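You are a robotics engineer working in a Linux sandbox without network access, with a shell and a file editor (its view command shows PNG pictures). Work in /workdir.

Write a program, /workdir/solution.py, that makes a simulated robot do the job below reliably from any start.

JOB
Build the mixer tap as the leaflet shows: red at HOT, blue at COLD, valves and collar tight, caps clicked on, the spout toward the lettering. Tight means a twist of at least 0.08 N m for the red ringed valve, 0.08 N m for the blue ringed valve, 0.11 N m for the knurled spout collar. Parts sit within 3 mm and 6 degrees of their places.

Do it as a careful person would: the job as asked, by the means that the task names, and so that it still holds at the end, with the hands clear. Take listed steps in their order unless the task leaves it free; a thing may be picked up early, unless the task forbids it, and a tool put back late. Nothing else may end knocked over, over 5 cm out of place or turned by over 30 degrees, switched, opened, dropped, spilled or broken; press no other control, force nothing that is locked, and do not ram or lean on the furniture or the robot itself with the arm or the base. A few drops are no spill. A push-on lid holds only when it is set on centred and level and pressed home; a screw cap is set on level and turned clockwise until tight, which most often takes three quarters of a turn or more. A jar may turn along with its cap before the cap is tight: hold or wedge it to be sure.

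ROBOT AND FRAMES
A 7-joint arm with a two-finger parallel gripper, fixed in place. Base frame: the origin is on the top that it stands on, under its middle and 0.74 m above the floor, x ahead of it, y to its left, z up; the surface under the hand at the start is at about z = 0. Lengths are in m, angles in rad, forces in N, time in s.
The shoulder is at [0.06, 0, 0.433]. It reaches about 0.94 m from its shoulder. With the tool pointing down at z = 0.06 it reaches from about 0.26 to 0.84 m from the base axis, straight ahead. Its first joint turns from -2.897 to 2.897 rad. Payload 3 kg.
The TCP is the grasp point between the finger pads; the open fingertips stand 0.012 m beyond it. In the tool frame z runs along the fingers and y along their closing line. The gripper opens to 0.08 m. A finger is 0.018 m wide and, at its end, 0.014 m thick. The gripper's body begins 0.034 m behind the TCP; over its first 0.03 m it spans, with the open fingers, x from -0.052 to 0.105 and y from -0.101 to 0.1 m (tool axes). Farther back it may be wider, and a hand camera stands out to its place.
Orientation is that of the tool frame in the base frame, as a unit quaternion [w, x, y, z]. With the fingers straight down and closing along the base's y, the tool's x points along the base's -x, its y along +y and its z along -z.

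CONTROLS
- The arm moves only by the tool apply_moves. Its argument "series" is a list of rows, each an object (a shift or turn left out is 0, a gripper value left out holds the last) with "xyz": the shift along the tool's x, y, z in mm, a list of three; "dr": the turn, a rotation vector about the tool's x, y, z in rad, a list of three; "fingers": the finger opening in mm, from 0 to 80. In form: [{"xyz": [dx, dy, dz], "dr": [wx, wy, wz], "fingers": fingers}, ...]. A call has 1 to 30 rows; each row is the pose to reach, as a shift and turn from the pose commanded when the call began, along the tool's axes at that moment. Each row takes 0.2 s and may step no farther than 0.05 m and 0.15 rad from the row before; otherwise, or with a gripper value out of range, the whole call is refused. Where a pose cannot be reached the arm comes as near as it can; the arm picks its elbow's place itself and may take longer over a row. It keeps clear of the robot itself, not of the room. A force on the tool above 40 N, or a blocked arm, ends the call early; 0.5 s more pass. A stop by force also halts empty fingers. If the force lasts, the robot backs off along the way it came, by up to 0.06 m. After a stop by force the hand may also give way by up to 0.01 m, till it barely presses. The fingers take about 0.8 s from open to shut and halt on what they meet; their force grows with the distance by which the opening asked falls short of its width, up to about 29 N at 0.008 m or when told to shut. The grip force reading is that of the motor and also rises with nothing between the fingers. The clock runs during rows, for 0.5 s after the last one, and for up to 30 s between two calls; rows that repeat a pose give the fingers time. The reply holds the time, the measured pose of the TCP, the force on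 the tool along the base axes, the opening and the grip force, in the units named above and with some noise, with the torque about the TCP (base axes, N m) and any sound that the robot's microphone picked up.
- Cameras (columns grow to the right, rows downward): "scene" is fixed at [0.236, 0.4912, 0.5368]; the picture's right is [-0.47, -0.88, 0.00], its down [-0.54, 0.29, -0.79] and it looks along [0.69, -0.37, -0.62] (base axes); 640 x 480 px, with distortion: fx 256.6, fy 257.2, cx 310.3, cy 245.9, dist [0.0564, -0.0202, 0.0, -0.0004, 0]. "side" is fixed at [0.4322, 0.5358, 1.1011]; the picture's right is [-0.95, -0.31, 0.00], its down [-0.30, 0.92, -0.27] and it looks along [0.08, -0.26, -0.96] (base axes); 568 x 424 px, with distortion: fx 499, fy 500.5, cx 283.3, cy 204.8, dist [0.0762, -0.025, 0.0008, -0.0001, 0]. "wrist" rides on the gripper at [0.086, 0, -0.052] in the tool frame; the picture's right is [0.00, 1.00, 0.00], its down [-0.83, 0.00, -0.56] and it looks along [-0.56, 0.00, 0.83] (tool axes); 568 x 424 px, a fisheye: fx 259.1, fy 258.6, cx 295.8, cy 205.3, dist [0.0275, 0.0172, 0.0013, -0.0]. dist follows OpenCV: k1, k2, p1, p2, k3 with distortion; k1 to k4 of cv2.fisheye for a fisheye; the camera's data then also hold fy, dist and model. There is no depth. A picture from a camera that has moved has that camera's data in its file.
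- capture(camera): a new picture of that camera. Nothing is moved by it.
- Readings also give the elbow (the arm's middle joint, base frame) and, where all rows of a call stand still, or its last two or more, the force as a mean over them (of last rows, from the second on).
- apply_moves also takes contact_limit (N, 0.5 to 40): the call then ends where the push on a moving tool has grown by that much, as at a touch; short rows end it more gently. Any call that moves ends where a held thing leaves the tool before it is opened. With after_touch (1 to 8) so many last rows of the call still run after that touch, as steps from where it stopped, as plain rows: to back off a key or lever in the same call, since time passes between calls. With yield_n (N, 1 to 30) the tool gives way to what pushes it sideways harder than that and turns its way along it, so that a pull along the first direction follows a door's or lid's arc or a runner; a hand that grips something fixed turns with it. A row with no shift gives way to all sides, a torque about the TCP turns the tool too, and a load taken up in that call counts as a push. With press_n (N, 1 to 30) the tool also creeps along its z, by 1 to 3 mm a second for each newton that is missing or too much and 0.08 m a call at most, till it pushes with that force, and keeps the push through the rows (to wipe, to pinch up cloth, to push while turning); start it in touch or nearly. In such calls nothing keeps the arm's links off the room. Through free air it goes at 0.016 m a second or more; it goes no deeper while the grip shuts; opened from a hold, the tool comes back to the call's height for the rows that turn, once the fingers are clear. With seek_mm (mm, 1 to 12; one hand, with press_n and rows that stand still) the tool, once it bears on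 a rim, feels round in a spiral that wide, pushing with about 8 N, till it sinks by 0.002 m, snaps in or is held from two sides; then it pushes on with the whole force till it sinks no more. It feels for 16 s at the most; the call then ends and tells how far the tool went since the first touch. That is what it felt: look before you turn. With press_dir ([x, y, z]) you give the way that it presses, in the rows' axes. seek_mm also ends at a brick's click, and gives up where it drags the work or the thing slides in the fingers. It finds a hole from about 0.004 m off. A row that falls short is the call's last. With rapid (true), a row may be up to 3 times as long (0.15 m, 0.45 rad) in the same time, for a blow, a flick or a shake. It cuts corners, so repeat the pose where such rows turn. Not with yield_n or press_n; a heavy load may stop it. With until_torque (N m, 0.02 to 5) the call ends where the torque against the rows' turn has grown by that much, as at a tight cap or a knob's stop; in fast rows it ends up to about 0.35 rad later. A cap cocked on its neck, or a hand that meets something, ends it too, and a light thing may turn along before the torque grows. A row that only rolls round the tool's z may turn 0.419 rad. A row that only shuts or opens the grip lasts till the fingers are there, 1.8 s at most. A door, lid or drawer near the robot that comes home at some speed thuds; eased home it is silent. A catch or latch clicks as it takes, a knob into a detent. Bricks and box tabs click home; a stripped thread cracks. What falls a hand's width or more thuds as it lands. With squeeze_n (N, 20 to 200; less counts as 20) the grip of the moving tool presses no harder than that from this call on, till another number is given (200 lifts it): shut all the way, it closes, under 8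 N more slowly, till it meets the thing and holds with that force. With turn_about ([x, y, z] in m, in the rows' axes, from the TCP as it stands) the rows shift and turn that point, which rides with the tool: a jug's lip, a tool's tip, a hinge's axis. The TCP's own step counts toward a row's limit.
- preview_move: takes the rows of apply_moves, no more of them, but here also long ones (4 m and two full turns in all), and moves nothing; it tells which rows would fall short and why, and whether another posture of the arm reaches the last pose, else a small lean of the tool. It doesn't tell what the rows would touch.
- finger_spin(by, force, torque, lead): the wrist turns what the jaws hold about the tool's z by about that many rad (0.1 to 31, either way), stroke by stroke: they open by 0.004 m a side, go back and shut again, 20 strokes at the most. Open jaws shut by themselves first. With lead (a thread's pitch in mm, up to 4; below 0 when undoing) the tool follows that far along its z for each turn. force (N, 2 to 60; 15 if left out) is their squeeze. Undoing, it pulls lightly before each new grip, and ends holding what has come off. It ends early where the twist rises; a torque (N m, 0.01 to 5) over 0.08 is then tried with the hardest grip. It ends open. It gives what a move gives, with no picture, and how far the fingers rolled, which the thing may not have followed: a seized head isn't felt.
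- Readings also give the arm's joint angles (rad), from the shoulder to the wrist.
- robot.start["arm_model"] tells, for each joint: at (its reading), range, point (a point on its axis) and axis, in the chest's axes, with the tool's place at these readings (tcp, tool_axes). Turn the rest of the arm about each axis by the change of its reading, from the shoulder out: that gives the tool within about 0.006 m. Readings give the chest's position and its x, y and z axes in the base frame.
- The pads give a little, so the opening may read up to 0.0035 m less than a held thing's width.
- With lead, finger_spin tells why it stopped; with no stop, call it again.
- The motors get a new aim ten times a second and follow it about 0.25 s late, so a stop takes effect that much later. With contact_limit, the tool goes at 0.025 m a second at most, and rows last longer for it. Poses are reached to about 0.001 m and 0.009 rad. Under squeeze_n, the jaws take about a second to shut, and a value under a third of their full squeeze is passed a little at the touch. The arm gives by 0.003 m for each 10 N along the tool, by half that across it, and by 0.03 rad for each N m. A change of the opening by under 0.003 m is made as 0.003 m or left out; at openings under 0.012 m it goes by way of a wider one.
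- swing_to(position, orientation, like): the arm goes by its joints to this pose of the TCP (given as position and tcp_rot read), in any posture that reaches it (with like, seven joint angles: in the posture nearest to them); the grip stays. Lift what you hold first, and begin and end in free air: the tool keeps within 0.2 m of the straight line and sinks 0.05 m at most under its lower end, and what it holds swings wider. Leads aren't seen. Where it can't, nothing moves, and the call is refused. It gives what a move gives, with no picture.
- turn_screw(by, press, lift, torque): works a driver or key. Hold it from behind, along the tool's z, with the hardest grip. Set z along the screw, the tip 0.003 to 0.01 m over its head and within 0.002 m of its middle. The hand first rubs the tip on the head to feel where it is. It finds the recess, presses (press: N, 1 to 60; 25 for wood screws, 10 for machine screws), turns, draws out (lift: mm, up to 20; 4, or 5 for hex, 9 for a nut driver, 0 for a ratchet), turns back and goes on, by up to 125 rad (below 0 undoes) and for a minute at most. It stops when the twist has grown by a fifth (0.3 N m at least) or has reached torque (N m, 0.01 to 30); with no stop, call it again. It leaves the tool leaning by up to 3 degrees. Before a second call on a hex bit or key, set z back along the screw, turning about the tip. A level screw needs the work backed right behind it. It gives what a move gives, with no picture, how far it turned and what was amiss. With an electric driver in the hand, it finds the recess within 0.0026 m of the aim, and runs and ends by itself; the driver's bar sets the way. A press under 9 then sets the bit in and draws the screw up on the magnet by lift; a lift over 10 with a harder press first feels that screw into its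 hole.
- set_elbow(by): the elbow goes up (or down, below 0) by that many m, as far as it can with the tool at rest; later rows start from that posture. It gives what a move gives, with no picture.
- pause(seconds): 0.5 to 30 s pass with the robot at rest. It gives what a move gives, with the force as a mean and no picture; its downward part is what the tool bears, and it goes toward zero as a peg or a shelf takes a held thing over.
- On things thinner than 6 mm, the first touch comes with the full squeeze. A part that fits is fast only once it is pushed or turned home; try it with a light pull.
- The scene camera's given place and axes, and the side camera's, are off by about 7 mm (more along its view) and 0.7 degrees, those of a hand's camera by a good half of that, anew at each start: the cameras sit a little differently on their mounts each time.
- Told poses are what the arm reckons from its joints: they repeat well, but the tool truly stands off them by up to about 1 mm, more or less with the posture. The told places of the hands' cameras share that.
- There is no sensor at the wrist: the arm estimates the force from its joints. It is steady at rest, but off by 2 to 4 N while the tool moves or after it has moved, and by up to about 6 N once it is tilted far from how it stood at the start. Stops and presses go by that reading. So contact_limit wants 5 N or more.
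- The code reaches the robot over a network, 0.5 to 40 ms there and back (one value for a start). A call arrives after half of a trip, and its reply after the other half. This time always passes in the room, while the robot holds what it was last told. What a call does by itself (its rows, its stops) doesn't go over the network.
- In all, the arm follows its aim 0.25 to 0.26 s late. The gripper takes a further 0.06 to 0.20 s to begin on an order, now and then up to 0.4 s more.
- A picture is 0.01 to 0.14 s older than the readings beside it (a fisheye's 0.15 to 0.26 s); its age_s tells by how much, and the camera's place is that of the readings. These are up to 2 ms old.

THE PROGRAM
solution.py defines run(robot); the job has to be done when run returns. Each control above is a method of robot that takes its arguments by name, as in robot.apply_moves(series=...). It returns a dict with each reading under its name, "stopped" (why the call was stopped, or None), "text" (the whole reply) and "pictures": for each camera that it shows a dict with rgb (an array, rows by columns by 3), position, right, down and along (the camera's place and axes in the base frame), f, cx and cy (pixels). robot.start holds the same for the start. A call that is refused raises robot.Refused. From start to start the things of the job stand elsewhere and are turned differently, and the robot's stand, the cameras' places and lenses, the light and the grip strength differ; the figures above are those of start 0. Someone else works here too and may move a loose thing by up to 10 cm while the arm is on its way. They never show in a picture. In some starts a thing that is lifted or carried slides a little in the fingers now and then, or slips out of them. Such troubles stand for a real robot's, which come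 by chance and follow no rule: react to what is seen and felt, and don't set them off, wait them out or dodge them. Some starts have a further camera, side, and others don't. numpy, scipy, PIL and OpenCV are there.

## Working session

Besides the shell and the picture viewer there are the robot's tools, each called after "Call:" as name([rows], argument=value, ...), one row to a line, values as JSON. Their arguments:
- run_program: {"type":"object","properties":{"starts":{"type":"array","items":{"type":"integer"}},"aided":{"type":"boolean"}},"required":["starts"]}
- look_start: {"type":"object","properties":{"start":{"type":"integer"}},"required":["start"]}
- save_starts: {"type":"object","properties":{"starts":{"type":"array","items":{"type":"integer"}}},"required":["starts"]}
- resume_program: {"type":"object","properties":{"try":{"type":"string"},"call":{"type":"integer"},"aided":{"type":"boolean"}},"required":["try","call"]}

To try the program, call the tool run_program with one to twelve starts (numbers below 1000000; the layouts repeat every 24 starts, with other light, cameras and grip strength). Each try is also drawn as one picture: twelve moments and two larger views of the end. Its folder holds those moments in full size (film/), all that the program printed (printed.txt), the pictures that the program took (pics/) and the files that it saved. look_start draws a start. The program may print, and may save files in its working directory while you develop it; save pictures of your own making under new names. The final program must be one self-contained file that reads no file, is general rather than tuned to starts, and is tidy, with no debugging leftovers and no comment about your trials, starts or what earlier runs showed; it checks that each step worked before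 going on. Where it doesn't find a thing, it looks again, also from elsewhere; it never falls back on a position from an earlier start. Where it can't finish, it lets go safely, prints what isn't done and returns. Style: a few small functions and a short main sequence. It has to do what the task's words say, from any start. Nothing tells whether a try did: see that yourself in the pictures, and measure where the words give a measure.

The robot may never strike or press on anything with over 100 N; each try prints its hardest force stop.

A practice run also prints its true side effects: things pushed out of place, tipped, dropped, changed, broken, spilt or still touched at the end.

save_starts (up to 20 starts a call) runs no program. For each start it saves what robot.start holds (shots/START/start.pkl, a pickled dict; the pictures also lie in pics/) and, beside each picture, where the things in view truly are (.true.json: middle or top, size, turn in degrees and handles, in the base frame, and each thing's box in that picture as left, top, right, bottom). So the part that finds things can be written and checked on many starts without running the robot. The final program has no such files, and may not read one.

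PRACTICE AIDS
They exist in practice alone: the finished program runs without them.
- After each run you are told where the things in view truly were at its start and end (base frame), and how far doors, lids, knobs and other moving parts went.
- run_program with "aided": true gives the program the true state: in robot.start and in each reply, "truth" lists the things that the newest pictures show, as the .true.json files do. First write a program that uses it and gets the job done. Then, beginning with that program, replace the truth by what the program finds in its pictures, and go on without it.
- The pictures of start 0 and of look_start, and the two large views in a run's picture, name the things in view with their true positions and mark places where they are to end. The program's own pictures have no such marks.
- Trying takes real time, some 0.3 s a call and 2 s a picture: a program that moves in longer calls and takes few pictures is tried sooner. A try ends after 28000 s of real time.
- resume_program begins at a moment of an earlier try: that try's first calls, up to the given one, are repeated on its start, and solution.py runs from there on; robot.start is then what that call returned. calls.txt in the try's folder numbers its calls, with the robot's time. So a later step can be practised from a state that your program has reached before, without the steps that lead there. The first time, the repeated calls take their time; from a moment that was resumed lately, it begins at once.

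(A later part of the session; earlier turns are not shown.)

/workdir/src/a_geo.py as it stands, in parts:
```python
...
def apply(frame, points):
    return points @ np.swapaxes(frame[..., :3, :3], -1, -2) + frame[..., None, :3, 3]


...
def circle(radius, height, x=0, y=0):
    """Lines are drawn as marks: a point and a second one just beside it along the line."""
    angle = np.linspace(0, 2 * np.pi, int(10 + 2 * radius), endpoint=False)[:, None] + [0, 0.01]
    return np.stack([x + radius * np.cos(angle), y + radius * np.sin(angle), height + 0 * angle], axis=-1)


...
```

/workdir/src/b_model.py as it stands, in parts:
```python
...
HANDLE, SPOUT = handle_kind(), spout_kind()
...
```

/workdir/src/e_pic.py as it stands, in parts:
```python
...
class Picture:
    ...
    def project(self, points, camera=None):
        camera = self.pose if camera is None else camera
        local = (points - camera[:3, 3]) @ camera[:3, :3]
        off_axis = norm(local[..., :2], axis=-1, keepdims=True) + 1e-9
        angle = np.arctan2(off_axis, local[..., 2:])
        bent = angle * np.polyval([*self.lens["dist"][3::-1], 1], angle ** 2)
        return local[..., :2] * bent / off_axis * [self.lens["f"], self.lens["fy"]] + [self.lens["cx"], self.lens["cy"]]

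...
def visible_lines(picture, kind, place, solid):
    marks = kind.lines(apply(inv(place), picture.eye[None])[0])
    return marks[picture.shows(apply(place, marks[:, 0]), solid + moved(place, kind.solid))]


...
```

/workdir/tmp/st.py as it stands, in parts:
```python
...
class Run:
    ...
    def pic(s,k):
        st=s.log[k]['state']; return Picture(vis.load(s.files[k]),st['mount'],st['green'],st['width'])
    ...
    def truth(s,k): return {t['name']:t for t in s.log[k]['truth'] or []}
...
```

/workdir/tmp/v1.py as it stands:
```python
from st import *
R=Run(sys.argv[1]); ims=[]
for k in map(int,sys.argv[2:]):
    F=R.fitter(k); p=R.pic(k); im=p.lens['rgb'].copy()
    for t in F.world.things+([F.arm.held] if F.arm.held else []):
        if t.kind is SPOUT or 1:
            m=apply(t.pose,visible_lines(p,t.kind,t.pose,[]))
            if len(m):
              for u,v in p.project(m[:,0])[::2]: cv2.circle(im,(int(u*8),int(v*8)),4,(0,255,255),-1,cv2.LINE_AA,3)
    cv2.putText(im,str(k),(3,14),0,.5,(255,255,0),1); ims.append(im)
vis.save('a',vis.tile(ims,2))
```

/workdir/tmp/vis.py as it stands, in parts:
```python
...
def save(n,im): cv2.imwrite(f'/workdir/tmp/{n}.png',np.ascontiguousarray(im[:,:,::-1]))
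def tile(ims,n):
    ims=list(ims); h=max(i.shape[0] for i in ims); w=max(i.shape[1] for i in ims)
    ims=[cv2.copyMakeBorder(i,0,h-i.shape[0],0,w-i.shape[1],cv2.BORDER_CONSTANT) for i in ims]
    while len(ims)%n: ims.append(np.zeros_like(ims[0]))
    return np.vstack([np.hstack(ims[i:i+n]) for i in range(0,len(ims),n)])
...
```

Call:
run_program(starts=[84,85,86,87,88,89,90,91,92,93,94,95], aided=true)

```text
start 84: the program ran to its end; ended at 960 s after 522 calls; force stops 2, the hardest at 40 N; side effects: none; picture: runs/042_start84/film.png
truly, at the start (base frame, m): valve shroud middle [0.25, 0.021, 0.012], turned -132.0 degrees; cross handle middle [0.236, -0.064, 0.009], turned -167.0 degrees; valve shroud middle [0.704, 0.296, 0.012], turned 167.0 degrees; cross handle middle [0.621, 0.036, 0.009], turned -92.0 degrees; spout bush middle [0.248, 0.274, 0.02], turned 164.0 degrees; swan neck spout middle [0.566, 0.305, 0.106], turned 90.0 degrees; red ringed valve middle [0.355, 0.262, 0.011], turned 112.0 degrees; red handle cap middle [0.15, 0.232, 0.007], turned -156.0 degrees; blue ringed valve middle [0.394, 0.261, 0.035], turned 99.0 degrees; blue handle cap middle [0.63, 0.127, 0.007], turned -35.0 degrees; knurled spout collar middle [0.748, 0.091, 0.014], turned -140.0 degrees
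truly, at the end (base frame, m): valve shroud middle [0.26, 0.169, 0.086], turned -73.0 degrees; cross handle middle [0.26, 0.17, 0.107], turned -89.0 degrees; valve shroud middle [0.439, 0.17, 0.086], turned -133.0 degrees; cross handle middle [0.44, 0.17, 0.107], turned -91.0 degrees; spout bush middle [0.35, 0.17, 0.07], turned 126.0 degrees; swan neck spout middle [0.35, 0.109, 0.163], turned 0.0 degrees; red ringed valve middle [0.26, 0.17, 0.089], turned -15.0 degrees; red handle cap middle [0.26, 0.17, 0.123], turned 158.0 degrees; blue ringed valve middle [0.44, 0.17, 0.089], turned 45.0 degrees; blue handle cap middle [0.44, 0.17, 0.123], turned -20.0 degrees; knurled spout collar middle [0.35, 0.17, 0.082], turned 177.0 degrees
Trying again: the hand met something
Trying again: the hand met something
The tap is built. | cpu 80

start 85: the program ran to its end; ended at 964 s after 582 calls; force stops 0; side effects: tap spout is still touched; picture: runs/042_start85/film.png
truly, at the start (base frame, m): valve shroud middle [0.424, 0.313, 0.012], turned -42.0 degrees; cross handle middle [0.712, 0.217, 0.009], turned 8.0 degrees; valve shroud middle [0.361, 0.14, 0.012], turned 141.0 degrees; cross handle middle [0.261, 0.073, 0.009], turned -9.0 degrees; spout bush middle [0.628, 0.293, 0.02], turned 74.0 degrees; swan neck spout middle [0.452, -0.192, 0.106], turned -45.0 degrees; red ringed valve middle [0.657, -0.083, 0.011], turned -149.0 degrees; red handle cap middle [0.698, 0.042, 0.007], turned -179.0 degrees; blue ringed valve middle [0.602, -0.122, 0.011], turned 111.0 degrees; blue handle cap middle [0.38, -0.154, 0.007], turned -165.0 degrees; knurled spout collar middle [0.278, -0.139, 0.014], turned 61.0 degrees; leaflet middle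 [0.776, -0.149, 0.133], turned -132.0 degrees
truly, at the end (base frame, m): valve shroud middle [0.573, 0.12, 0.086], turned -87.0 degrees; cross handle middle [0.573, 0.12, 0.107], turned -46.0 degrees; valve shroud middle [0.446, -0.007, 0.086], turned 141.0 degrees; cross handle middle [0.446, -0.007, 0.107], turned -43.0 degrees; spout bush middle [0.509, 0.057, 0.07], turned 74.0 degrees; swan neck spout middle [0.089, -0.148, 0.065], turned -93.0 degrees; red ringed valve middle [0.573, 0.12, 0.089], turned -38.0 degrees; red handle cap middle [0.573, 0.12, 0.123], turned -150.0 degrees; blue ringed valve middle [0.445, -0.007, 0.089], turned -105.0 degrees; blue handle cap middle [0.445, -0.007, 0.123], turned -105.0 degrees; knurled spout collar middle [0.509, 0.057, 0.082], turned 91.0 degrees; leaflet middle [0.776, -0.149, 0.133], turned -132.0 degrees
  File "solution.py", line 1461, in find
    return eyes.view_spout(world.loose(SPOUT)[0])
                           ~~~~~~~~~~~~~~~~~~^^^
IndexError: list index out of range | cpu 75

start 86: the program ran to its end; ended at 848 s after 450 calls; force stops 1, the hardest at 40 N; side effects: none; picture: runs/042_start86/film.png
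truly, at the start (base frame, m): valve shroud middle [0.323, 0.242, 0.012], turned 112.0 degrees; cross handle middle [0.084, 0.324, 0.009], turned 13.0 degrees; valve shroud middle [0.44, 0.314, 0.012], turned -21.0 degrees; cross handle middle [0.537, 0.676, 0.009], turned -151.0 degrees; spout bush middle [0.411, 0.375, 0.02], turned -160.0 degrees; swan neck spout middle [0.397, 0.687, 0.106], turned 135.0 degrees; red ringed valve middle [0.246, 0.468, 0.011], turned 129.0 degrees; red handle cap middle [0.254, 0.222, 0.007], turned 161.0 degrees; blue ringed valve middle [0.285, 0.639, 0.011], turned 128.0 degrees; blue handle cap middle [0.474, 0.622, 0.007], turned 160.0 degrees; knurled spout collar middle [0.649, 0.497, 0.014], turned -38.0 degrees; leaflet middle [-0.019, 0.557, 0.133], turned 44.0 degrees
truly, at the end (base frame, m): valve shroud middle [0.275, 0.374, 0.086], turned 127.0 degrees; cross handle middle [0.276, 0.375, 0.107], turned -47.0 degrees; valve shroud middle [0.404, 0.502, 0.086], turned -21.0 degrees; cross handle middle [0.404, 0.502, 0.107], turned -136.0 degrees; spout bush middle [0.339, 0.439, 0.07], turned -148.0 degrees; swan neck spout middle [0.381, 0.395, 0.163], turned 44.0 degrees; red ringed valve middle [0.276, 0.375, 0.089], turned 45.0 degrees; red handle cap middle [0.276, 0.375, 0.123], turned 176.0 degrees; blue ringed valve middle [0.403, 0.502, 0.089], turned -105.0 degrees; blue handle cap middle [0.403, 0.502, 0.123], turned -155.0 degrees; knurled spout collar middle [0.34, 0.438, 0.082], turned -8.0 degrees
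The tap is built. | cpu 65

start 87: the program ran to its end; ended at 755 s after 404 calls; force stops 0; side effects: none; picture: runs/042_start87/film.png
truly, at the start (base frame, m): valve shroud middle [0.748, 0.239, 0.012], turned -135.0 degrees; cross handle middle [0.487, 0.427, 0.009], turned -123.0 degrees; valve shroud middle [0.252, 0.224, 0.012], turned 168.0 degrees; cross handle middle [0.346, 0.324, 0.009], turned 153.0 degrees; spout bush middle [0.748, 0.315, 0.02], turned -79.0 degrees; swan neck spout middle [0.487, -0.015, 0.106], turned -45.0 degrees; red ringed valve middle [0.679, 0.116, 0.011], turned -37.0 degrees; red handle cap middle [0.811, 0.361, 0.007], turned 22.0 degrees; blue ringed valve middle [0.619, 0.117, 0.051], turned -135.0 degrees; blue handle cap middle [0.349, 0.092, 0.007], turned 36.0 degrees; knurled spout collar middle [0.349, 0.021, 0.014], turned -140.0 degrees
truly, at the end (base frame, m): valve shroud middle [0.609, 0.297, 0.086], turned -94.0 degrees; cross handle middle [0.608, 0.297, 0.107], turned -134.0 degrees; valve shroud middle [0.48, 0.17, 0.086], turned 138.0 degrees; cross handle middle [0.481, 0.17, 0.107], turned 134.0 degrees; spout bush middle [0.545, 0.233, 0.07], turned -65.0 degrees; swan neck spout middle [0.502, 0.276, 0.163], turned -135.0 degrees; red ringed valve middle [0.608, 0.297, 0.089], turned 15.0 degrees; red handle cap middle [0.608, 0.297, 0.123], turned 18.0 degrees; blue ringed valve middle [0.481, 0.17, 0.089], turned -167.0 degrees; blue handle cap middle [0.481, 0.17, 0.123], turned 35.0 degrees; knurled spout collar middle [0.544, 0.233, 0.082], turned -64.0 degrees
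The tap is built. | cpu 62

start 88: the program ran to its end; ended at 808 s after 418 calls; force stops 0; side effects: none; picture: runs/042_start88/film.png
truly, at the start (base frame, m): valve shroud middle [0.223, 0.404, 0.012], turned -21.0 degrees; cross handle middle [0.179, 0.239, 0.009], turned 44.0 degrees; valve shroud middle [0.667, 0.052, 0.012], turned 69.0 degrees; cross handle middle [0.451, 0.113, 0.009], turned 42.0 degrees; spout bush middle [0.313, 0.173, 0.02], turned -40.0 degrees; swan neck spout middle [0.666, 0.405, 0.106], turned 90.0 degrees; red ringed valve middle [0.409, 0.45, 0.011], turned -106.0 degrees; red handle cap middle [0.234, 0.346, 0.007], turned -77.0 degrees; blue ringed valve middle [0.501, 0.486, 0.011], turned -52.0 degrees; blue handle cap middle [0.691, 0.34, 0.007], turned -37.0 degrees; knurled spout collar middle [0.843, 0.251, 0.014], turned 88.0 degrees; leaflet middle [0.275, 0.602, 0.133], turned 3.0 degrees
truly, at the end (base frame, m): valve shroud middle [0.36, 0.271, 0.086], turned -36.0 degrees; cross handle middle [0.36, 0.27, 0.107], turned -1.0 degrees; valve shroud middle [0.541, 0.27, 0.086], turned 99.0 degrees; cross handle middle [0.54, 0.27, 0.107], turned 90.0 degrees; spout bush middle [0.45, 0.27, 0.07], turned -72.0 degrees; swan neck spout middle [0.666, 0.401, 0.108], turned 84.0 degrees; red ringed valve middle [0.36, 0.27, 0.089], turned 8.0 degrees; red handle cap middle [0.36, 0.27, 0.123], turned -77.0 degrees; blue ringed valve middle [0.54, 0.27, 0.089], turned -120.0 degrees; blue handle cap middle [0.54, 0.27, 0.123], turned -7.0 degrees; knurled spout collar middle [0.45, 0.27, 0.082], turned 43.0 degrees
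  File "solution.py", line 1461, in find
    return eyes.view_spout(world.loose(SPOUT)[0])
                           ~~~~~~~~~~~~~~~~~~^^^
IndexError: list index out of range | cpu 63

start 89: the program ran to its end; ended at 868 s after 454 calls; force stops 0; side effects: none; picture: runs/042_start89/film.png
truly, at the start (base frame, m): valve shroud middle [0.254, 0.256, 0.012], turned 134.0 degrees; cross handle middle [0.36, 0.143, 0.009], turned 103.0 degrees; valve shroud middle [0.582, 0.126, 0.012], turned 143.0 degrees; cross handle middle [0.501, 0.156, 0.009], turned -72.0 degrees; spout bush middle [0.123, 0.39, 0.02], turned -53.0 degrees; swan neck spout middle [0.716, 0.455, 0.106], turned 90.0 degrees; red ringed valve middle [0.46, 0.455, 0.051], turned 0.0 degrees; red handle cap middle [0.21, 0.4, 0.007], turned -170.0 degrees; blue ringed valve middle [0.536, 0.552, 0.011], turned -176.0 degrees; blue handle cap middle [0.736, 0.299, 0.007], turned 54.0 degrees; knurled spout collar middle [0.815, 0.148, 0.014], turned -175.0 degrees
truly, at the end (base frame, m): valve shroud middle [0.411, 0.32, 0.086], turned 134.0 degrees; cross handle middle [0.41, 0.32, 0.107], turned 91.0 degrees; valve shroud middle [0.59, 0.32, 0.086], turned 172.0 degrees; cross handle middle [0.59, 0.32, 0.107], turned -90.0 degrees; spout bush middle [0.5, 0.321, 0.07], turned -120.0 degrees; swan neck spout middle [0.5, 0.259, 0.162], turned 0.0 degrees; red ringed valve middle [0.41, 0.32, 0.089], turned 30.0 degrees; red handle cap middle [0.41, 0.32, 0.123], turned 125.0 degrees; blue ringed valve middle [0.59, 0.32, 0.089], turned -180.0 degrees; blue handle cap middle [0.59, 0.32, 0.123], turned 39.0 degrees; knurled spout collar middle [0.5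, 0.32, 0.082], turned -85.0 degrees
Trying again: the fingers did not get round the red cap
The tap is built. | cpu 64

start 90: the program ran to its end; ended at 1027 s after 552 calls; force stops 0; side effects: none; picture: runs/042_start90/film.png
truly, at the start (base frame, m): valve shroud middle [0.22, 0.729, 0.012], turned 143.0 degrees; cross handle middle [0.083, 0.789, 0.009], turned -78.0 degrees; valve shroud middle [0.34, 0.067, 0.012], turned 123.0 degrees; cross handle middle [0.129, 0.516, 0.009], turned -53.0 degrees; spout bush middle [0.42, 0.662, 0.02], turned 166.0 degrees; swan neck spout middle [0.455, 0.284, 0.106], turned 0.0 degrees; red ringed valve middle [0.404, 0.51, 0.011], turned 179.0 degrees; red handle cap middle [0.373, 0.751, 0.007], turned -94.0 degrees; blue ringed valve middle [0.418, 0.474, 0.026], turned -71.0 degrees; blue handle cap middle [0.407, 0.259, 0.007], turned -113.0 degrees; knurled spout collar middle [0.286, 0.218, 0.014], turned 30.0 degrees
truly, at the end (base frame, m): valve shroud middle [0.321, 0.59, 0.086], turned 143.0 degrees; cross handle middle [0.32, 0.59, 0.107], turned -93.0 degrees; valve shroud middle [0.32, 0.41, 0.086], turned 153.0 degrees; cross handle middle [0.32, 0.409, 0.107], turned 0.0 degrees; spout bush middle [0.321, 0.5, 0.07], turned 120.0 degrees; swan neck spout middle [0.259, 0.5, 0.162], turned -90.0 degrees; red ringed valve middle [0.32, 0.59, 0.089], turned -15.0 degrees; red handle cap middle [0.32, 0.59, 0.123], turned -64.0 degrees; blue ringed valve middle [0.32, 0.41, 0.089], turned 75.0 degrees; blue handle cap middle [0.32, 0.41, 0.123], turned -98.0 degrees; knurled spout collar middle [0.32, 0.5, 0.082], turned 45.0 degrees
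Trying again: the fingers did not get round the blue valve
Trying again: the handle slipped out of the fingers
The tap is built. | cpu 96

start 91: the program ran to its end; ended at 903 s after 495 calls; force stops 0; side effects: none; picture: runs/042_start91/film.png
truly, at the start (base frame, m): valve shroud middle [0.43, 0.733, 0.012], turned -120.0 degrees; cross handle middle [0.242, 0.672, 0.009], turned -32.0 degrees; valve shroud middle [0.185, 0.388, 0.012], turned 127.0 degrees; cross handle middle [0.227, 0.078, 0.009], turned -3.0 degrees; spout bush middle [0.171, 0.536, 0.02], turned -33.0 degrees; swan neck spout middle [0.455, 0.184, 0.106], turned 0.0 degrees; red ringed valve middle [0.406, 0.4, 0.011], turned 3.0 degrees; red handle cap middle [0.397, 0.673, 0.007], turned -137.0 degrees; blue ringed valve middle [0.503, 0.31, 0.011], turned 162.0 degrees; blue handle cap middle [0.285, 0.156, 0.007], turned 8.0 degrees; knurled spout collar middle [0.363, -0.048, 0.014], turned 107.0 degrees; leaflet middle [0.623, 0.601, 0.133], turned -76.0 degrees
truly, at the end (base frame, m): valve shroud middle [0.32, 0.49, 0.086], turned 106.0 degrees; cross handle middle [0.32, 0.49, 0.107], turned 1.0 degrees; valve shroud middle [0.32, 0.31, 0.086], turned 112.0 degrees; cross handle middle [0.32, 0.31, 0.107], turned 0.0 degrees; spout bush middle [0.321, 0.4, 0.07], turned -29.0 degrees; swan neck spout middle [0.259, 0.4, 0.162], turned -90.0 degrees; red ringed valve middle [0.32, 0.49, 0.089], turned 30.0 degrees; red handle cap middle [0.32, 0.49, 0.123], turned -167.0 degrees; blue ringed valve middle [0.32, 0.31, 0.089], turned -124.0 degrees; blue handle cap middle [0.32, 0.31, 0.123], turned 23.0 degrees; knurled spout collar middle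 [0.32, 0.4, 0.082], turned 154.0 degrees
The tap is built. | cpu 61

start 92: the program ran to its end; ended at 817 s after 434 calls; force stops 0; side effects: none; picture: runs/042_start92/film.png
truly, at the start (base frame, m): valve shroud middle [0.15, 0.422, 0.012], turned -51.0 degrees; cross handle middle [0.25, 0.144, 0.009], turned 133.0 degrees; valve shroud middle [0.671, 0.15, 0.012], turned -162.0 degrees; cross handle middle [0.447, 0.074, 0.009], turned 72.0 degrees; spout bush middle [0.351, 0.223, 0.02], turned -114.0 degrees; swan neck spout middle [0.616, 0.455, 0.106], turned 90.0 degrees; red ringed valve middle [0.36, 0.404, 0.011], turned 87.0 degrees; red handle cap middle [0.057, 0.35, 0.007], turned 85.0 degrees; blue ringed valve middle [0.426, 0.414, 0.011], turned -92.0 degrees; blue handle cap middle [0.652, 0.308, 0.007], turned -159.0 degrees; knurled spout collar middle [0.74, 0.291, 0.014], turned 98.0 degrees
truly, at the end (base frame, m): valve shroud middle [0.311, 0.32, 0.086], turned -66.0 degrees; cross handle middle [0.31, 0.32, 0.107], turned -178.0 degrees; valve shroud middle [0.49, 0.32, 0.086], turned -147.0 degrees; cross handle middle [0.49, 0.32, 0.107], turned 89.0 degrees; spout bush middle [0.4, 0.32, 0.071], turned -166.0 degrees; swan neck spout middle [0.398, 0.26, 0.163], turned -1.0 degrees; red ringed valve middle [0.31, 0.32, 0.089], turned 0.0 degrees; red handle cap middle [0.31, 0.32, 0.123], turned -19.0 degrees; blue ringed valve middle [0.49, 0.32, 0.089], turned -104.0 degrees; blue handle cap middle [0.49, 0.32, 0.123], turned 171.0 degrees; knurled spout collar middle [0.4, 0.32, 0.082], turned -172.0 degrees
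The tap is built. | cpu 60

start 93: the program ran to its end; ended at 936 s after 490 calls; force stops 0; side effects: none; picture: runs/042_start93/film.png
truly, at the start (base frame, m): valve shroud middle [0.831, 0.299, 0.012], turned 106.0 degrees; cross handle middle [0.616, 0.377, 0.009], turned 33.0 degrees; valve shroud middle [0.522, 0.345, 0.012], turned 44.0 degrees; cross handle middle [0.373, -0.151, 0.009], turned -28.0 degrees; spout bush middle [0.786, 0.254, 0.02], turned 79.0 degrees; swan neck spout middle [0.522, -0.05, 0.106], turned -45.0 degrees; red ringed valve middle [0.74, 0.103, 0.011], turned 134.0 degrees; red handle cap middle [0.758, 0.199, 0.007], turned 108.0 degrees; blue ringed valve middle [0.609, 0.107, 0.011], turned 135.0 degrees; blue handle cap middle [0.445, 0.035, 0.007], turned -12.0 degrees; knurled spout collar middle [0.246, 0.215, 0.014], turned 144.0 degrees
truly, at the end (base frame, m): valve shroud middle [0.644, 0.262, 0.086], turned 91.0 degrees; cross handle middle [0.643, 0.262, 0.107], turned 47.0 degrees; valve shroud middle [0.516, 0.135, 0.086], turned 0.0 degrees; cross handle middle [0.516, 0.135, 0.107], turned 45.0 degrees; spout bush middle [0.58, 0.198, 0.07], turned 77.0 degrees; swan neck spout middle [0.536, 0.24, 0.163], turned -134.0 degrees; red ringed valve middle [0.643, 0.262, 0.089], turned 135.0 degrees; red handle cap middle [0.643, 0.262, 0.123], turned 93.0 degrees; blue ringed valve middle [0.516, 0.134, 0.089], turned -61.0 degrees; blue handle cap middle [0.516, 0.134, 0.123], turned 3.0 degrees; knurled spout collar middle [0.58, 0.198, 0.082], turned 115.0 degrees
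Trying again: the red valve is not where it was
Trying again: the red valve slipped out of the fingers
The tap is built. | cpu 85

start 94: the program ran to its end; ended at 868 s after 466 calls; force stops 0; side effects: none; picture: runs/042_start94/film.png
truly, at the start (base frame, m): valve shroud middle [0.654, 0.334, 0.012], turned 117.0 degrees; cross handle middle [0.756, 0.134, 0.009], turned -47.0 degrees; valve shroud middle [0.444, 0.136, 0.012], turned -159.0 degrees; cross handle middle [0.295, -0.012, 0.009], turned 5.0 degrees; spout bush middle [0.52, 0.264, 0.02], turned 157.0 degrees; swan neck spout middle [0.487, -0.156, 0.106], turned -45.0 degrees; red ringed valve middle [0.63, 0.051, 0.011], turned -63.0 degrees; red handle cap middle [0.678, 0.271, 0.007], turned 39.0 degrees; blue ringed valve middle [0.638, -0.068, 0.011], turned 128.0 degrees; blue handle cap middle [0.454, -0.09, 0.007], turned 78.0 degrees; knurled spout collar middle [0.364, -0.119, 0.014], turned -8.0 degrees; leaflet middle [0.827, -0.071, 0.133], turned -135.0 degrees
truly, at the end (base frame, m): valve shroud middle [0.608, 0.156, 0.086], turned 132.0 degrees; cross handle middle [0.608, 0.156, 0.107], turned -44.0 degrees; valve shroud middle [0.481, 0.029, 0.086], turned -85.0 degrees; cross handle middle [0.481, 0.029, 0.107], turned 43.0 degrees; spout bush middle [0.545, 0.092, 0.07], turned 129.0 degrees; swan neck spout middle [0.502, 0.136, 0.163], turned -136.0 degrees; red ringed valve middle [0.608, 0.156, 0.089], turned -7.0 degrees; red handle cap middle [0.608, 0.156, 0.123], turned 9.0 degrees; blue ringed valve middle [0.481, 0.028, 0.089], turned -104.0 degrees; blue handle cap middle [0.481, 0.028, 0.123], turned 79.0 degrees; knurled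 spout collar middle [0.544, 0.092, 0.082], turned 44.0 degrees
The tap is built. | cpu 72

start 95: the program ran to its end; ended at 783 s after 412 calls; force stops 0; side effects: none; picture: runs/042_start95/film.png
truly, at the start (base frame, m): valve shroud middle [0.355, 0.147, 0.012], turned 172.0 degrees; cross handle middle [0.21, 0.195, 0.009], turned 71.0 degrees; valve shroud middle [0.781, 0.316, 0.012], turned -84.0 degrees; cross handle middle [0.52, 0.076, 0.009], turned -23.0 degrees; spout bush middle [0.42, 0.422, 0.02], turned 177.0 degrees; swan neck spout middle [0.766, 0.405, 0.106], turned 90.0 degrees; red ringed valve middle [0.49, 0.465, 0.011], turned 93.0 degrees; red handle cap middle [0.299, 0.312, 0.007], turned 21.0 degrees; blue ringed valve middle [0.572, 0.445, 0.011], turned -90.0 degrees; blue handle cap middle [0.716, 0.357, 0.007], turned 110.0 degrees; knurled spout collar middle [0.804, 0.164, 0.014], turned 180.0 degrees; leaflet middle [0.485, 0.585, 0.133], turned -4.0 degrees
truly, at the end (base frame, m): valve shroud middle [0.46, 0.27, 0.086], turned -173.0 degrees; cross handle middle [0.46, 0.27, 0.107], turned 89.0 degrees; valve shroud middle [0.64, 0.27, 0.086], turned -24.0 degrees; cross handle middle [0.64, 0.27, 0.107], turned -90.0 degrees; spout bush middle [0.42, 0.422, 0.02], turned 177.0 degrees; swan neck spout middle [0.766, 0.405, 0.106], turned 90.0 degrees; red ringed valve middle [0.46, 0.27, 0.089], turned 0.0 degrees; red handle cap middle [0.46, 0.27, 0.123], turned 10.0 degrees; blue ringed valve middle [0.64, 0.27, 0.089], turned -166.0 degrees; blue handle cap middle [0.716, 0.357, 0.007], turned 110.0 degrees; knurled spout collar middle [0.804, 0.164, 0.014], turned 180.0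 degrees; leaflet middle [0.485, 0.585, 0.133], turned -4.0 degrees
Trying again: there is no room to grip the blue cap
Trying again: there is no room to grip the blue cap
Trying again: there is no room to grip the blue cap
Stopped: there is no room to grip the blue cap. Not done: blue cap at COLD, bush, collar, spout | cpu 110
```

```bash
cd /workdir; python3 tmp/dig.py 042 | cut -c1-700 | grep -v "^ >.*DBG" | head -90
```

```text
## 042_start84 
 >red valve at HOT 196: [19]plan inf inf; [19]slide plan 6.0; [20]slid [12.6 0.5 0.3] [11.6 -0.1 0. ]; [24]laid red valve [509. -22. 11.] 89 -0.6; [27]elbow 148 70; 
 >shroud at COLD 418: [40]elbow 124 48; 
 >handle at HOT 465: [49]height 2.5 0.55; 
 >red cap at HOT 567: [63]plan inf inf; [63]slide plan 5.8; [64]refit 0.0; [64]event call 324 589.6 None stopped in row 3: the force on the tool passed its limit at 40 N (the readings are from af [148. 232. 29; [64]! hand met something; 
 >red cap at HOT 592: [65]plan inf inf; [65]slide plan 5.7; [66]refit 0.0; [66]event call 338 616.5 None stopped in row 15: the force on the tool passed its limit at 40 N (the readings are from a [128. 279. 28; [66]! hand met something; 
 >red cap at HOT 619: [67]found red cap 0.0 [146. 234. 8.] 0; 
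 >spout 848: [90]hand 0.48 [-17. -0.7 -0.4] [ 0.3 -5. -0.2]; [91]hand 0.64 [16.1 -0.2 0.7] [0. 4.8 0. ]; [95]swivel -28.3 [-0.9 -2.6 0.5] [-1.3 4.2 28.3]; [97]swivel 2.5 [-3.7 2.6 0.7] [-0.2 6.4 -2.5]; [101]The tap is built.; [101]end [('spout', 5, 0.0, 56)];
## 042_start85 
 >: [3]elbow 108 56; [5]elbow 110 53; [7]elbow 145 49; 
 >blue valve at COLD 208: [18]slide plan 3.8; [19]slid [ 9.4 -7.7 0.9] [ 8.6 -8.4 0. ]; [23]laid blue valve [539. 359. 11.] 90 -0.1; 
 >spout 744: [83]hand 0.57 [13.4 0.3 -1.1] [-0.2 3.9 -0.7]; [84]miss -1.3,-0.2,28.5 t6; [86]miss 0.3,0.1,28.3 t7; [88]miss -0.5,-0.6,28.8 t7; [90]miss 0.2,-1.0,29.3 t7; [92]miss 0.2,-0.7,28.6 t7; [92]! spout does not go on; [94]miss 0.0,0.6,28.0 t9; [96]miss 0.1,0.3,27.9 t9; [98]miss 0.2,1.4,28.2 t9; [100]miss -0.1,0.8,27.8 t10; [102]miss 0.5,0.1,28.3 t9; [102]! spout does not go on; [104]miss 2.1,-0.0,28.0 t9; [106]miss 0.3,-1.0,29.2 t9; [108]miss -0.4,-0.2,27.9 t11; [108]event call 578 960.6 None stopped in row 4: the held thing left the tool; the commanded pose is now the measured one [ 405. -119. ; [108]! spout slipped out of the fingers; 
 >spout 963: [108]Traceback (most recent call last):; [108] File "solution.py", line 1698, in run; [108] try: _run(Rec()); [108] ~~~~^^^^^^^; [108] File "solution.py", line 1666, in run; [108] fitter.build(stage); [108] ~~~~~~~~~~~~^^^^^^^; [108] File "solution.py", line 1647, in build; [108] self.fit(todo[0], patience=12 if failures < 2 else 40); [108] ~~~~~~~~^^^^^^^^^^^^^^^^^^^^^^^^^^^^^^^^^^^^^^^^^^^^^^; [108] File "solution.py", line 1618, in fit; [108] self.fetch(step, patience); [108] ~~~~~~~~~~^^^^^^^^^^^^^^^^; [108] File "solution.py", line 1482, in fetch; [108] thing = self.find(step); [108] File "solution.py", line 1461, in find; [108] return eyes.view_spout(world.loose(SPOUT)[0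])
## 042_start86 
 >: [3]elbow 128 59; 
 >red valve at HOT 71: [15]laid red valve [564. 388. 11.] 89 -0.5; 
 >blue valve at COLD 220: [26]laid blue valve [559. 386. 11.] 89 0.4; 
 >handle at COLD 492: [52]plan inf inf; [52]slide plan 4.7; [53]slid [ 50.7 -48.5 -0.8] [ 49.5 -49.5 0. ]; [55]event call 266 540.7 None stopped in row 1: the force on the tool passed its limit at 40 N (the readings are from af [586. 628. 20; 
 >spout 798: [87]hand 0.48 [-26.1 -0.5 3.3] [ 0.1 -7.8 -0.3]; [88]hand 0.66 [25.5 0.1 -3.2] [-0.2 7.7 -0.1]; [92]The tap is built.; [92]end [('spout', 4, 44.0, 57)];
## 042_start87 
 >: [3]elbow 140 58; 
 >red valve at HOT 194: [21]laid red valve [436. 352. 11.] 90 -0.8; 
 >handle at COLD 444: [47]found handle 0.02 [345. 325. 9.] 0; 
 >spout 705: [84]The tap is built.; [84]end [('spout', 4, -135.0, 57)];
## 042_start88 
 >: [5]elbow 126 58; 
 >blue valve at COLD 68: [11]elbow 95 44; [14]laid blue valve [575. 116. 11.] 90 0.0; 
 >red valve at HOT 233: [25]laid red valve [577. 110. 11.] 90 0.1; 
 >handle at HOT 466: [45]found handle 0.0 [300. 158. 9.] 0; 
 >bush 609: [73]miss -0.3,0.1,28.8 t10; [75]miss -0.4,-0.5,29.8 t10; [75]event call 358 648.6 None stopped in row 8: it sank and bears again, or is held from two sides; the commanded pose i [450. 269. 95; [75]seek [-0.6 -1.1 0.6] stoppe; 
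 >spout 787: [86]event call 414 804.6 None stopped in row 2: the held thing left the tool; the commanded pose is now the measured one [650. 405. 25; [86]! spout slipped out of the fingers; 
 >spout 807: [86]Traceback (most recent call last):; [86] File "solution.py", line 1698, in run; [86] try: _run(Rec()); [86] ~~~~^^^^^^^; [86] File "solution.py", line 1666, in run; [86] fitter.build(stage); [86] ~~~~~~~~~~~~^^^^^^^; [86] File "solution.py", line 1647, in build; [86] self.fit(todo[0], patience=12 if failures < 2 else 40); [86] ~~~~~~~~^^^^^^^^^^^^^^^^^^^^^^^^^^^^^^^^^^^^^^^^^^^^^^; [86] File "solution.py", line 1618, in fit; [86] self.fetch(step, patience); [86] ~~~~~~~~~~^^^^^^^^^^^^^^^^; [86] File "solution.py", line 1482, in fetch; [86] thing = self.find(step); [86] File "solution.py", line 1461, in find; [86] return eyes.view_spout(world.loose(SPOUT)[0]); [86] ~~~~~~~~~~
## 042_start89 
 >: [2]elbow 107 46; 
 >blue valve at COLD 70: [14]laid blue valve [694. 125. 11.] 90 -0.6; [15]elbow 113 25; 
 >red cap at HOT 516: [54]grip red cap 0.0 21 ; [54]! fingers did not get round the red cap; 
 >red cap at HOT 572: [61]found red cap 0.0 [210. 400. 8.] 0; 
 >spout 799: [84]hand 0.51 [-26.4 1.6 3.5] [-0.6 -7.9 -0.7]; [85]hand 0.67 [24.5 -0.7 -2.9] [0.4 7.2 0.3]; [89]swivel -28.6 [-1.7 -1.7 0.9] [-1.1 4.1 28.6]; [91]The tap is built.; [91]end [('spout', 5, 0.0, 56)];
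## 042_start90 
 >: [3]elbow 138 44; 
 >red valve at HOT 68: [11]plan inf inf; [12]slide plan 4.3; [12]elbow 93 50; [13]slid [ 0.8 46.1 0.2] [ 0. 45. 0.]; [14]found red valve 0.0 [403. 546. 10.] 0; [18]laid red valve [114. 374. 11.] 90 -0.5; [19]elbow 116 27; 
 >blue valve at COLD 254: [26]found blue valve 0.24 [415. 471. 16.] 1; [28]elbow 103 50; [29]grip blue valve 38.1 69 ; [29]! fingers did not get round the blue valve; 
 >blue valve at COLD 291: [30]found blue valve 0.0 [416. 471. 10.] 0; [32]slide plan 2.5; [33]slid [-7.2 -7.1 0. ] [-8.5 -8.6 0. ]; [38]laid blue valve [119. 372. 11.] 90 0.5; 
 >handle at COLD 614: [66]event call 316 629.8 None stopped in row 2: the held thing left the tool; the commanded pose is now the measured one [129. 516. 76; [66]! handle slipped out of the fingers; 
 >handle at COLD 632: [74]elbow 136 46; 
 >red cap at HOT 749: [89]elbow 149 72; 
 >spout 966: [108]hand 0.48 [-26.4 -0.3 -1.2] [ 0.1 -7.8 0.5]; [109]hand 0.66 [25.2 2.2 1.1] [-0.5 7.4 -0.9]; [113]The tap is built.; [113]end [('handle', 180, 0.0, 98), ('spout', 5, -90.0, 56)];
## 042_start91 
 >: [4]elbow 117 50; [6]elbow 92 50; 
 >red valve at HOT 71: [14]elbow 99 47; [15]laid red valve [113. 640. 11.] 90 0.2; 
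 >blue valve at COLD 229: [26]laid blue valve [128. 640. 11.] 91 0.4; [30]miss -0.3,-0.6,7.2 t48; 
 >bush 628: [75]miss 0.1,0.2,29.8 t1; [77]miss 0.3,-0.7,30.0 t2; [77]event call 393 685.4 None stopped in row 8: it sank and bears again, or is held from two sides; the commanded pose i [321. 400. 94; [77]seek [ 1.2 -2. 0.3] stoppe; 
 >spout 833: [86]elbow 102 93; [87]unwind [ 2.63 0.31 -1.99 2.62 0.44 0.7 -2.08]; [89]hand 0.45 [-27.3 1.7 -1.3] [-0.4 -8. 0. ]; [90]hand 0.68 [26.4 -1.7 1.6] [ 0.3 7.8 -0.3]; [94]The tap is built.; [94]end [('spout', 5, -90.0, 56)];
## 042_start92 
 >: [3]elbow 101 58; 
 >red valve at HOT 70: [15]laid red valve [560. 128. 11.] 90 0.6; [18]elbow 120 66; 
 >blue valve at COLD 232: [26]laid blue valve [568. 120. 11.] 90 0.4; 
 >bush 591: [73]miss -0.4,0.8,29.9 t0; [75]miss -0.1,0.4,30.7 t1; [75]event call 363 637.0 None stopped in row 8: it sank and bears again, or is held from two sides; the commanded pose i [399. 320. 93; [75]seek [-0.6 -1.4 -0.1] stoppe; 
 >spout 778: [90]The tap is built.; [90]end [('spout', 4, -1.0, 57)];
## 042_start93 
 >: [5]elbow 102 41; 
 >blue valve at COLD 70: [14]laid blue valve [375. 277. 11.] 90 -0.1; [19]hand 0.27 [-0.7 0.2 0.3] [-0.1 0.2 0.1]; 
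 >red valve at HOT 215: [23]refit 0.0; [23]! red valve is not where it was; 
 >red valve at HOT 231: [24]found red valve 0.0 [733. 97. 10.] 0; [29]laid red valve [388. 283. 11.] 90 -0.7; [32]event call 140 311.4 None stopped in row 2: the held thing left the tool; the commanded pose is now the measured one [381. 282. 78; [32]! red valve slipped out of the fingers; 
 >spout 880: [102]The tap is built.; [102]end [('spout', 5, -134.0, 57)];
## 042_start94 
 >: [4]elbow 103 41; 
 >blue valve at COLD 68: [15]laid blue valve [397. 228. 11.] 90 0.0; [19]miss -1.4,0.7,10.4 t48; [21]miss 0.2,0.4,13.7 t44; [21]event call 88 158.8 None stopped in row 8: it sank and bears again, or is held from two sides; the commanded pose i [488. 29. 90.]; [21]seek [-3.5 0.2 -0.7] stoppe; [22]hand 0.27 [ 0.3 0.5 -1.3] [-0. 0.3 0. ]; 
 >red valve at HOT 248: [28]laid red valve [403. 241. 11.] 90 -0.0; [33]elbow 107 59; 
 >shroud at HOT 414: [35]elbow 134 46; 
 >bush 655: [76]miss -0.6,0.8,3.3 t1; 
 >spout 819: [93]The tap is built.; [93]end [('spout', 4, -136.0, 57)];
## 042_start95 
 >: [9]elbow 109 51; 
 >blue valve at COLD 72: [14]laid blue valve [678. 71. 11.] 90 -0.2; [19]hand 0.09 [-0.2 -0.1 -0.7] [-0. 0.1 -0.1]; 
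 >red valve at HOT 226: [25]laid red valve [670. 79. 11.] 90 0.2; 
 >blue cap at COLD 578: [63]plan inf inf; [63]slide plan inf; [63]!re is no room to grip the blue cap; 
 >blue cap at COLD 587: [65]plan inf inf; [65]slide plan inf; [65]!re is no room to grip the blue cap; 
 >blue cap at COLD 603: [67]plan inf inf; [67]slide plan inf; [67]!re is no room to grip the blue cap; 
 >blue cap at COLD 619: [76]plan inf inf; [76]slide plan inf; [76]!re is no room to grip the blue cap; 
 >blue cap at COLD 677: [78]plan inf inf; [78]slide plan inf; [78]!re is no room to grip the blue cap; 
 >blue cap at COLD 695: [80]plan inf inf; [80]slide plan inf; [80]!re is no room to grip the blue cap; 
 >blue cap at COLD 711: [89]plan inf inf; [89]slide plan inf; [89]!re is no room to grip the blue cap; 
 >blue cap at COLD 767: [91]plan inf inf; [91]slide plan inf; [91]Stopped: there is no room to grip the blue cap. Not done: blue cap at COLD, bush, collar, spout; [91]end [('spout', 1, 90.0, 4)];
```

```bash
cd /workdir/tmp; sed -n '/== spout/,$p' ../runs/042_start85/log.txt | head -14 | cut -c1-110; cat > t19.py <<'E'
from st import *
def true_spout(t):
    return t
for run in sys.argv[1:]:
    R=Run(run)
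    for k,l in enumerate(R.log):
        if l['state'] and l['state']['held']=='spout' and k+1<len(R.log):
            t=R.truth(k).get('swan neck spout'); st=l['state']; nx=R.log[k+1]['state']
            if not t: continue
            c=np.array(t['centre'])*1000
            e=lambda g: np.round((inv(st['tool'])@np.append(apply(st['tool']@inv(g),np.array([[54.25,0,102]]))[0],1))[:3]-(inv(st['tool'])@np.append(c,1))[:3],1)
            print(run[-2:],k,l['tag'][1],'tilt',t['tilt'],'err before',e(st['grasp']),'after',e(nx['grasp']))
E
python3 t19.py 042_start85 042_start86 042_start89 | head -32; python3 - <<'E'
from st import *
R=Run('042_start85'); print(R.truth(83)['swan neck spout'])
E
python3 v1.py 042_start85 82 83 84 85
```

```text
DBG == spout 744.6
[80]DBG refit spout 0.57 [-1.  -0.7 -1.8]
DBG plan 0.7 inf
[81]DBG refit spout 0.55 [ 0.3  0.4 -1.5]
DBG grip spout 20.8 21 cost 0.7 tilt 11 [ 0.   0.2 -0.4  2.6  0.7  0.4  1.3]
[82]DBG hand 0.64 [-0.1 -0.2 -0.2] [ 0.  -0.1  0.3]
[83]DBG hand 0.57 [13.4  0.3 -1.1] [-0.2  3.9 -0.7]
[84]DBG aim [ 0.3  0.8 -0.5]
DBG foot [-1.3 -0.2 28.5] tilt 6 [ 1.1 -0.2 -0.9  2.6 -0.4  0.6 -1.8]
[85]DBG hand 0.59 [-3.5  0.5 -0.1] [-0.3 -1.  -0.3]
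[86]DBG aim [ 0.2  0.7 -0.6]
DBG foot [ 0.3  0.1 28.3] tilt 7 [ 1.  -0.2 -0.8  2.7 -0.4  0.6 -1.8]
[87]DBG hand 0.61 [ 3.  -0.4 -0.4] [ 0.1  0.8 -0.3]
[88]DBG aim [ 0.2  0.9 -0.4]
85 82 take tilt 1 err before [ 0.3 -0.2  3.6] after [ 0.4 -0.5  3.4]
85 83 in_hand_beside tilt 5 err before [-3.   1.7  1.3] after [3.  2.1 2.9]
85 84 insert tilt 1 err before [2.5 2.  2.5] after [2.5 2.  2.5]
85 85 in_hand_beside tilt 1 err before [2.3 1.8 2.9] after [0.8 2.  2. ]
85 86 insert tilt 2 err before [1.2 2.7 1.8] after [1.2 2.7 1.8]
85 87 in_hand_beside tilt 2 err before [1.3 2.7 1.3] after [2.7 2.6 1.5]
85 88 insert tilt 2 err before [2.2 1.7 2. ] after [2.2 1.7 2. ]
85 89 in_hand_beside tilt 1 err before [2.2 1.7 1.5] after [1.9 1.6 1.3]
85 90 insert tilt 2 err before [2.5 1.9 2. ] after [2.5 1.9 2. ]
85 91 in_hand_beside tilt 2 err before [2.  1.5 2.2] after [1.3 0.9 1.8]
85 92 insert tilt 2 err before [1.6 1.5 1.6] after [1.6 1.5 1.6]
85 93 in_hand_beside tilt 2 err before [0.2 1.3 1.3] after [-1.3  1.   0.3]
85 94 insert tilt 3 err before [-1.3  1.6 -0.2] after [-1.3  1.6 -0.2]
85 95 in_hand_beside tilt 3 err before [-1.5  1.2  0.3] after [-1.3  1.3 -0. ]
85 96 insert tilt 3 err before [-1.   0.7 -0.6] after [-1.   0.7 -0.6]
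85 97 in_hand_beside tilt 4 err before [-0.8  0.5 -0.4] after [ 0.3  0.2 -0.3]
85 98 insert tilt 3 err before [0.4 0.7 0. ] after [0.4 0.7 0. ]
85 99 in_hand_beside tilt 3 err before [0.4 1.  0.2] after [-0.4  1.2 -0.4]
85 100 insert tilt 4 err before [-1.   0.6 -1. ] after [-1.   0.6 -1. ]
85 101 in_hand_beside tilt 4 err before [-0.3  1.3 -0.4] after [-0.1  1.5 -0.5]
85 102 insert tilt 4 err before [-0.7  1.8 -0.9] after [-0.7  1.8 -0.9]
85 103 in_hand_beside tilt 4 err before [ 0.1  1.5 -0.9] after [-0.2  1.8 -1.1]
85 104 insert tilt 4 err before [-0.8  1.8 -1.2] after [-0.8  1.8 -1.2]
85 105 in_hand_beside tilt 4 err before [-0.9  1.4 -0.8] after [-0.6  1.4 -0.7]
85 106 insert tilt 8 err before [-2.4 -0.5 -5.5] after [-2.4 -0.5 -5.5]
85 107 in_hand_beside tilt 8 err before [-1.  -0.2 -5.8] after [-3.4  0.3 -6.5]
86 87 take tilt 2 err before [ 2.9  0.4 -1. ] after [-8.8  0.3 -4.1]
86 88 in_hand_beside tilt 9 err before [-9.4 -1.  -4.8] after [ 1.9 -1.1 -1.7]
86 89 insert tilt 1 err before [ 1.6 -0.9 -1.5] after [ 1.6 -0.9 -1.5]
86 90 in_hand_beside tilt 1 err before [ 2.6 -1.  -1.3] after [ 2.3 -0.7 -1.3]
86 91 insert tilt 1 err before [ 1.7 -0.8 -1.4] after [ 1.7 -0.8 -1.4]
89 84 take tilt 1 err before [ 1.4  0.6 -1. ] after [-10.5   1.7  -4. ]
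{'name': 'swan neck spout', 'centre': [0.398, 0.172, 0.221], 'size': [0.027, 0.136, 0.202], 'yaw': -135.0, 'tilt': 5, 'foot_top_z': [0.115, 0.327]}
```

View /workdir/tmp/a.png

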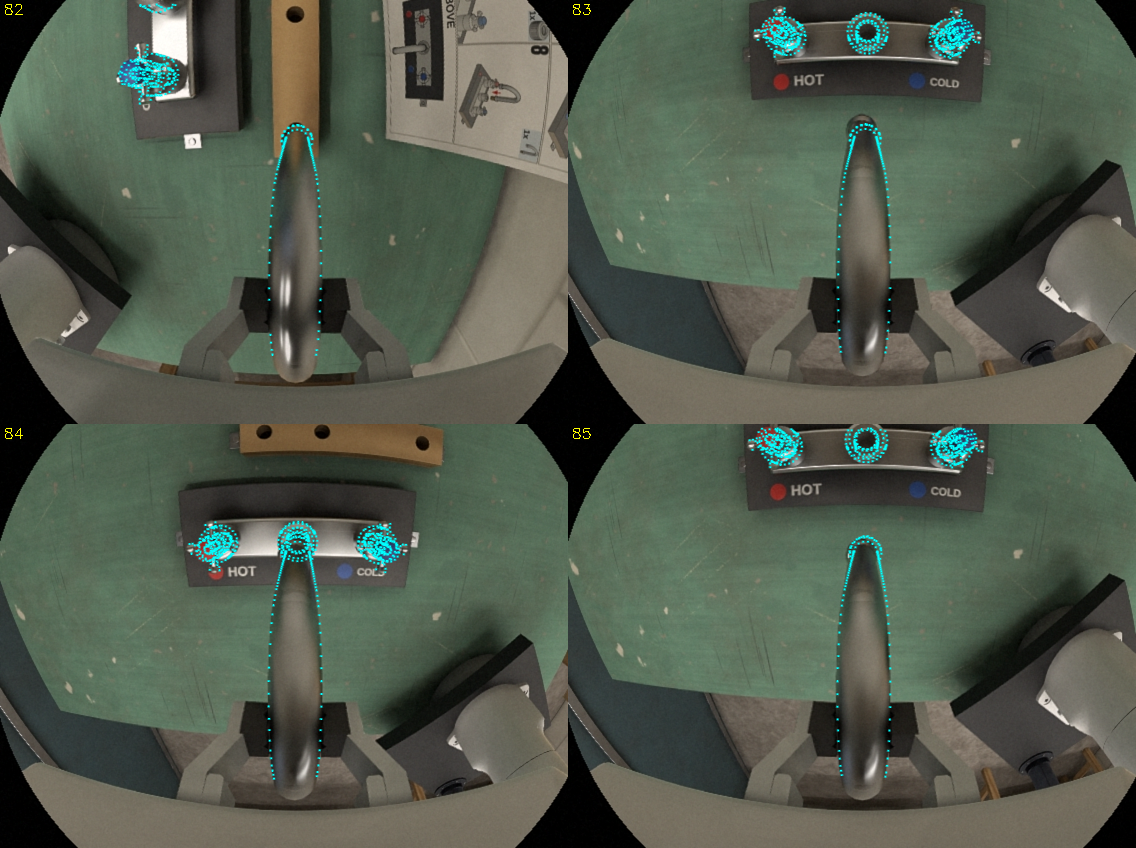

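```bash
cd /workdir/tmp; cat > v4.py <<'E'
"""v4.py RUN:K ...: held spout, flange crop with pose believed after the picture"""
from st import *
ims=[]
for spec in sys.argv[1:]:
    run,k=spec.split(':'); k=int(k); R=Run(run); p=R.pic(k); pl=R.log[k]['state']['tool']@inv(R.log[k+1]['state']['grasp'])
    c=apply(pl,np.array([[0,0,45.]]))[0]
    im=p.lens['rgb']; u,v=np.round(p.project(c)).astype(int); S=5
    cr=cv2.resize(im[v-22:v+26,u-20:u+20],None,fx=S,fy=S,interpolation=cv2.INTER_CUBIC)
    for a,b in p.project(apply(pl,visible_lines(p,SPOUT,pl,[]))[:,0])[::2]: cv2.circle(cr,(int(((a-u+20.5)*S-.5)*8),int(((b-v+22.5)*S-.5)*8)),7,(0,255,255),-1,cv2.LINE_AA,3)
    cv2.putText(cr,spec[-5:],(3,14),0,.45,(255,255,0),1); ims.append(cr)
vis.save('a',vis.tile(ims,6))
E
python3 v4.py 042_start85:{82,83,85,87,89,91} 042_start86:{87,88} 042_start89:{84,85} 042_start87:81 042_start92:87
```

```text
(no output)
```

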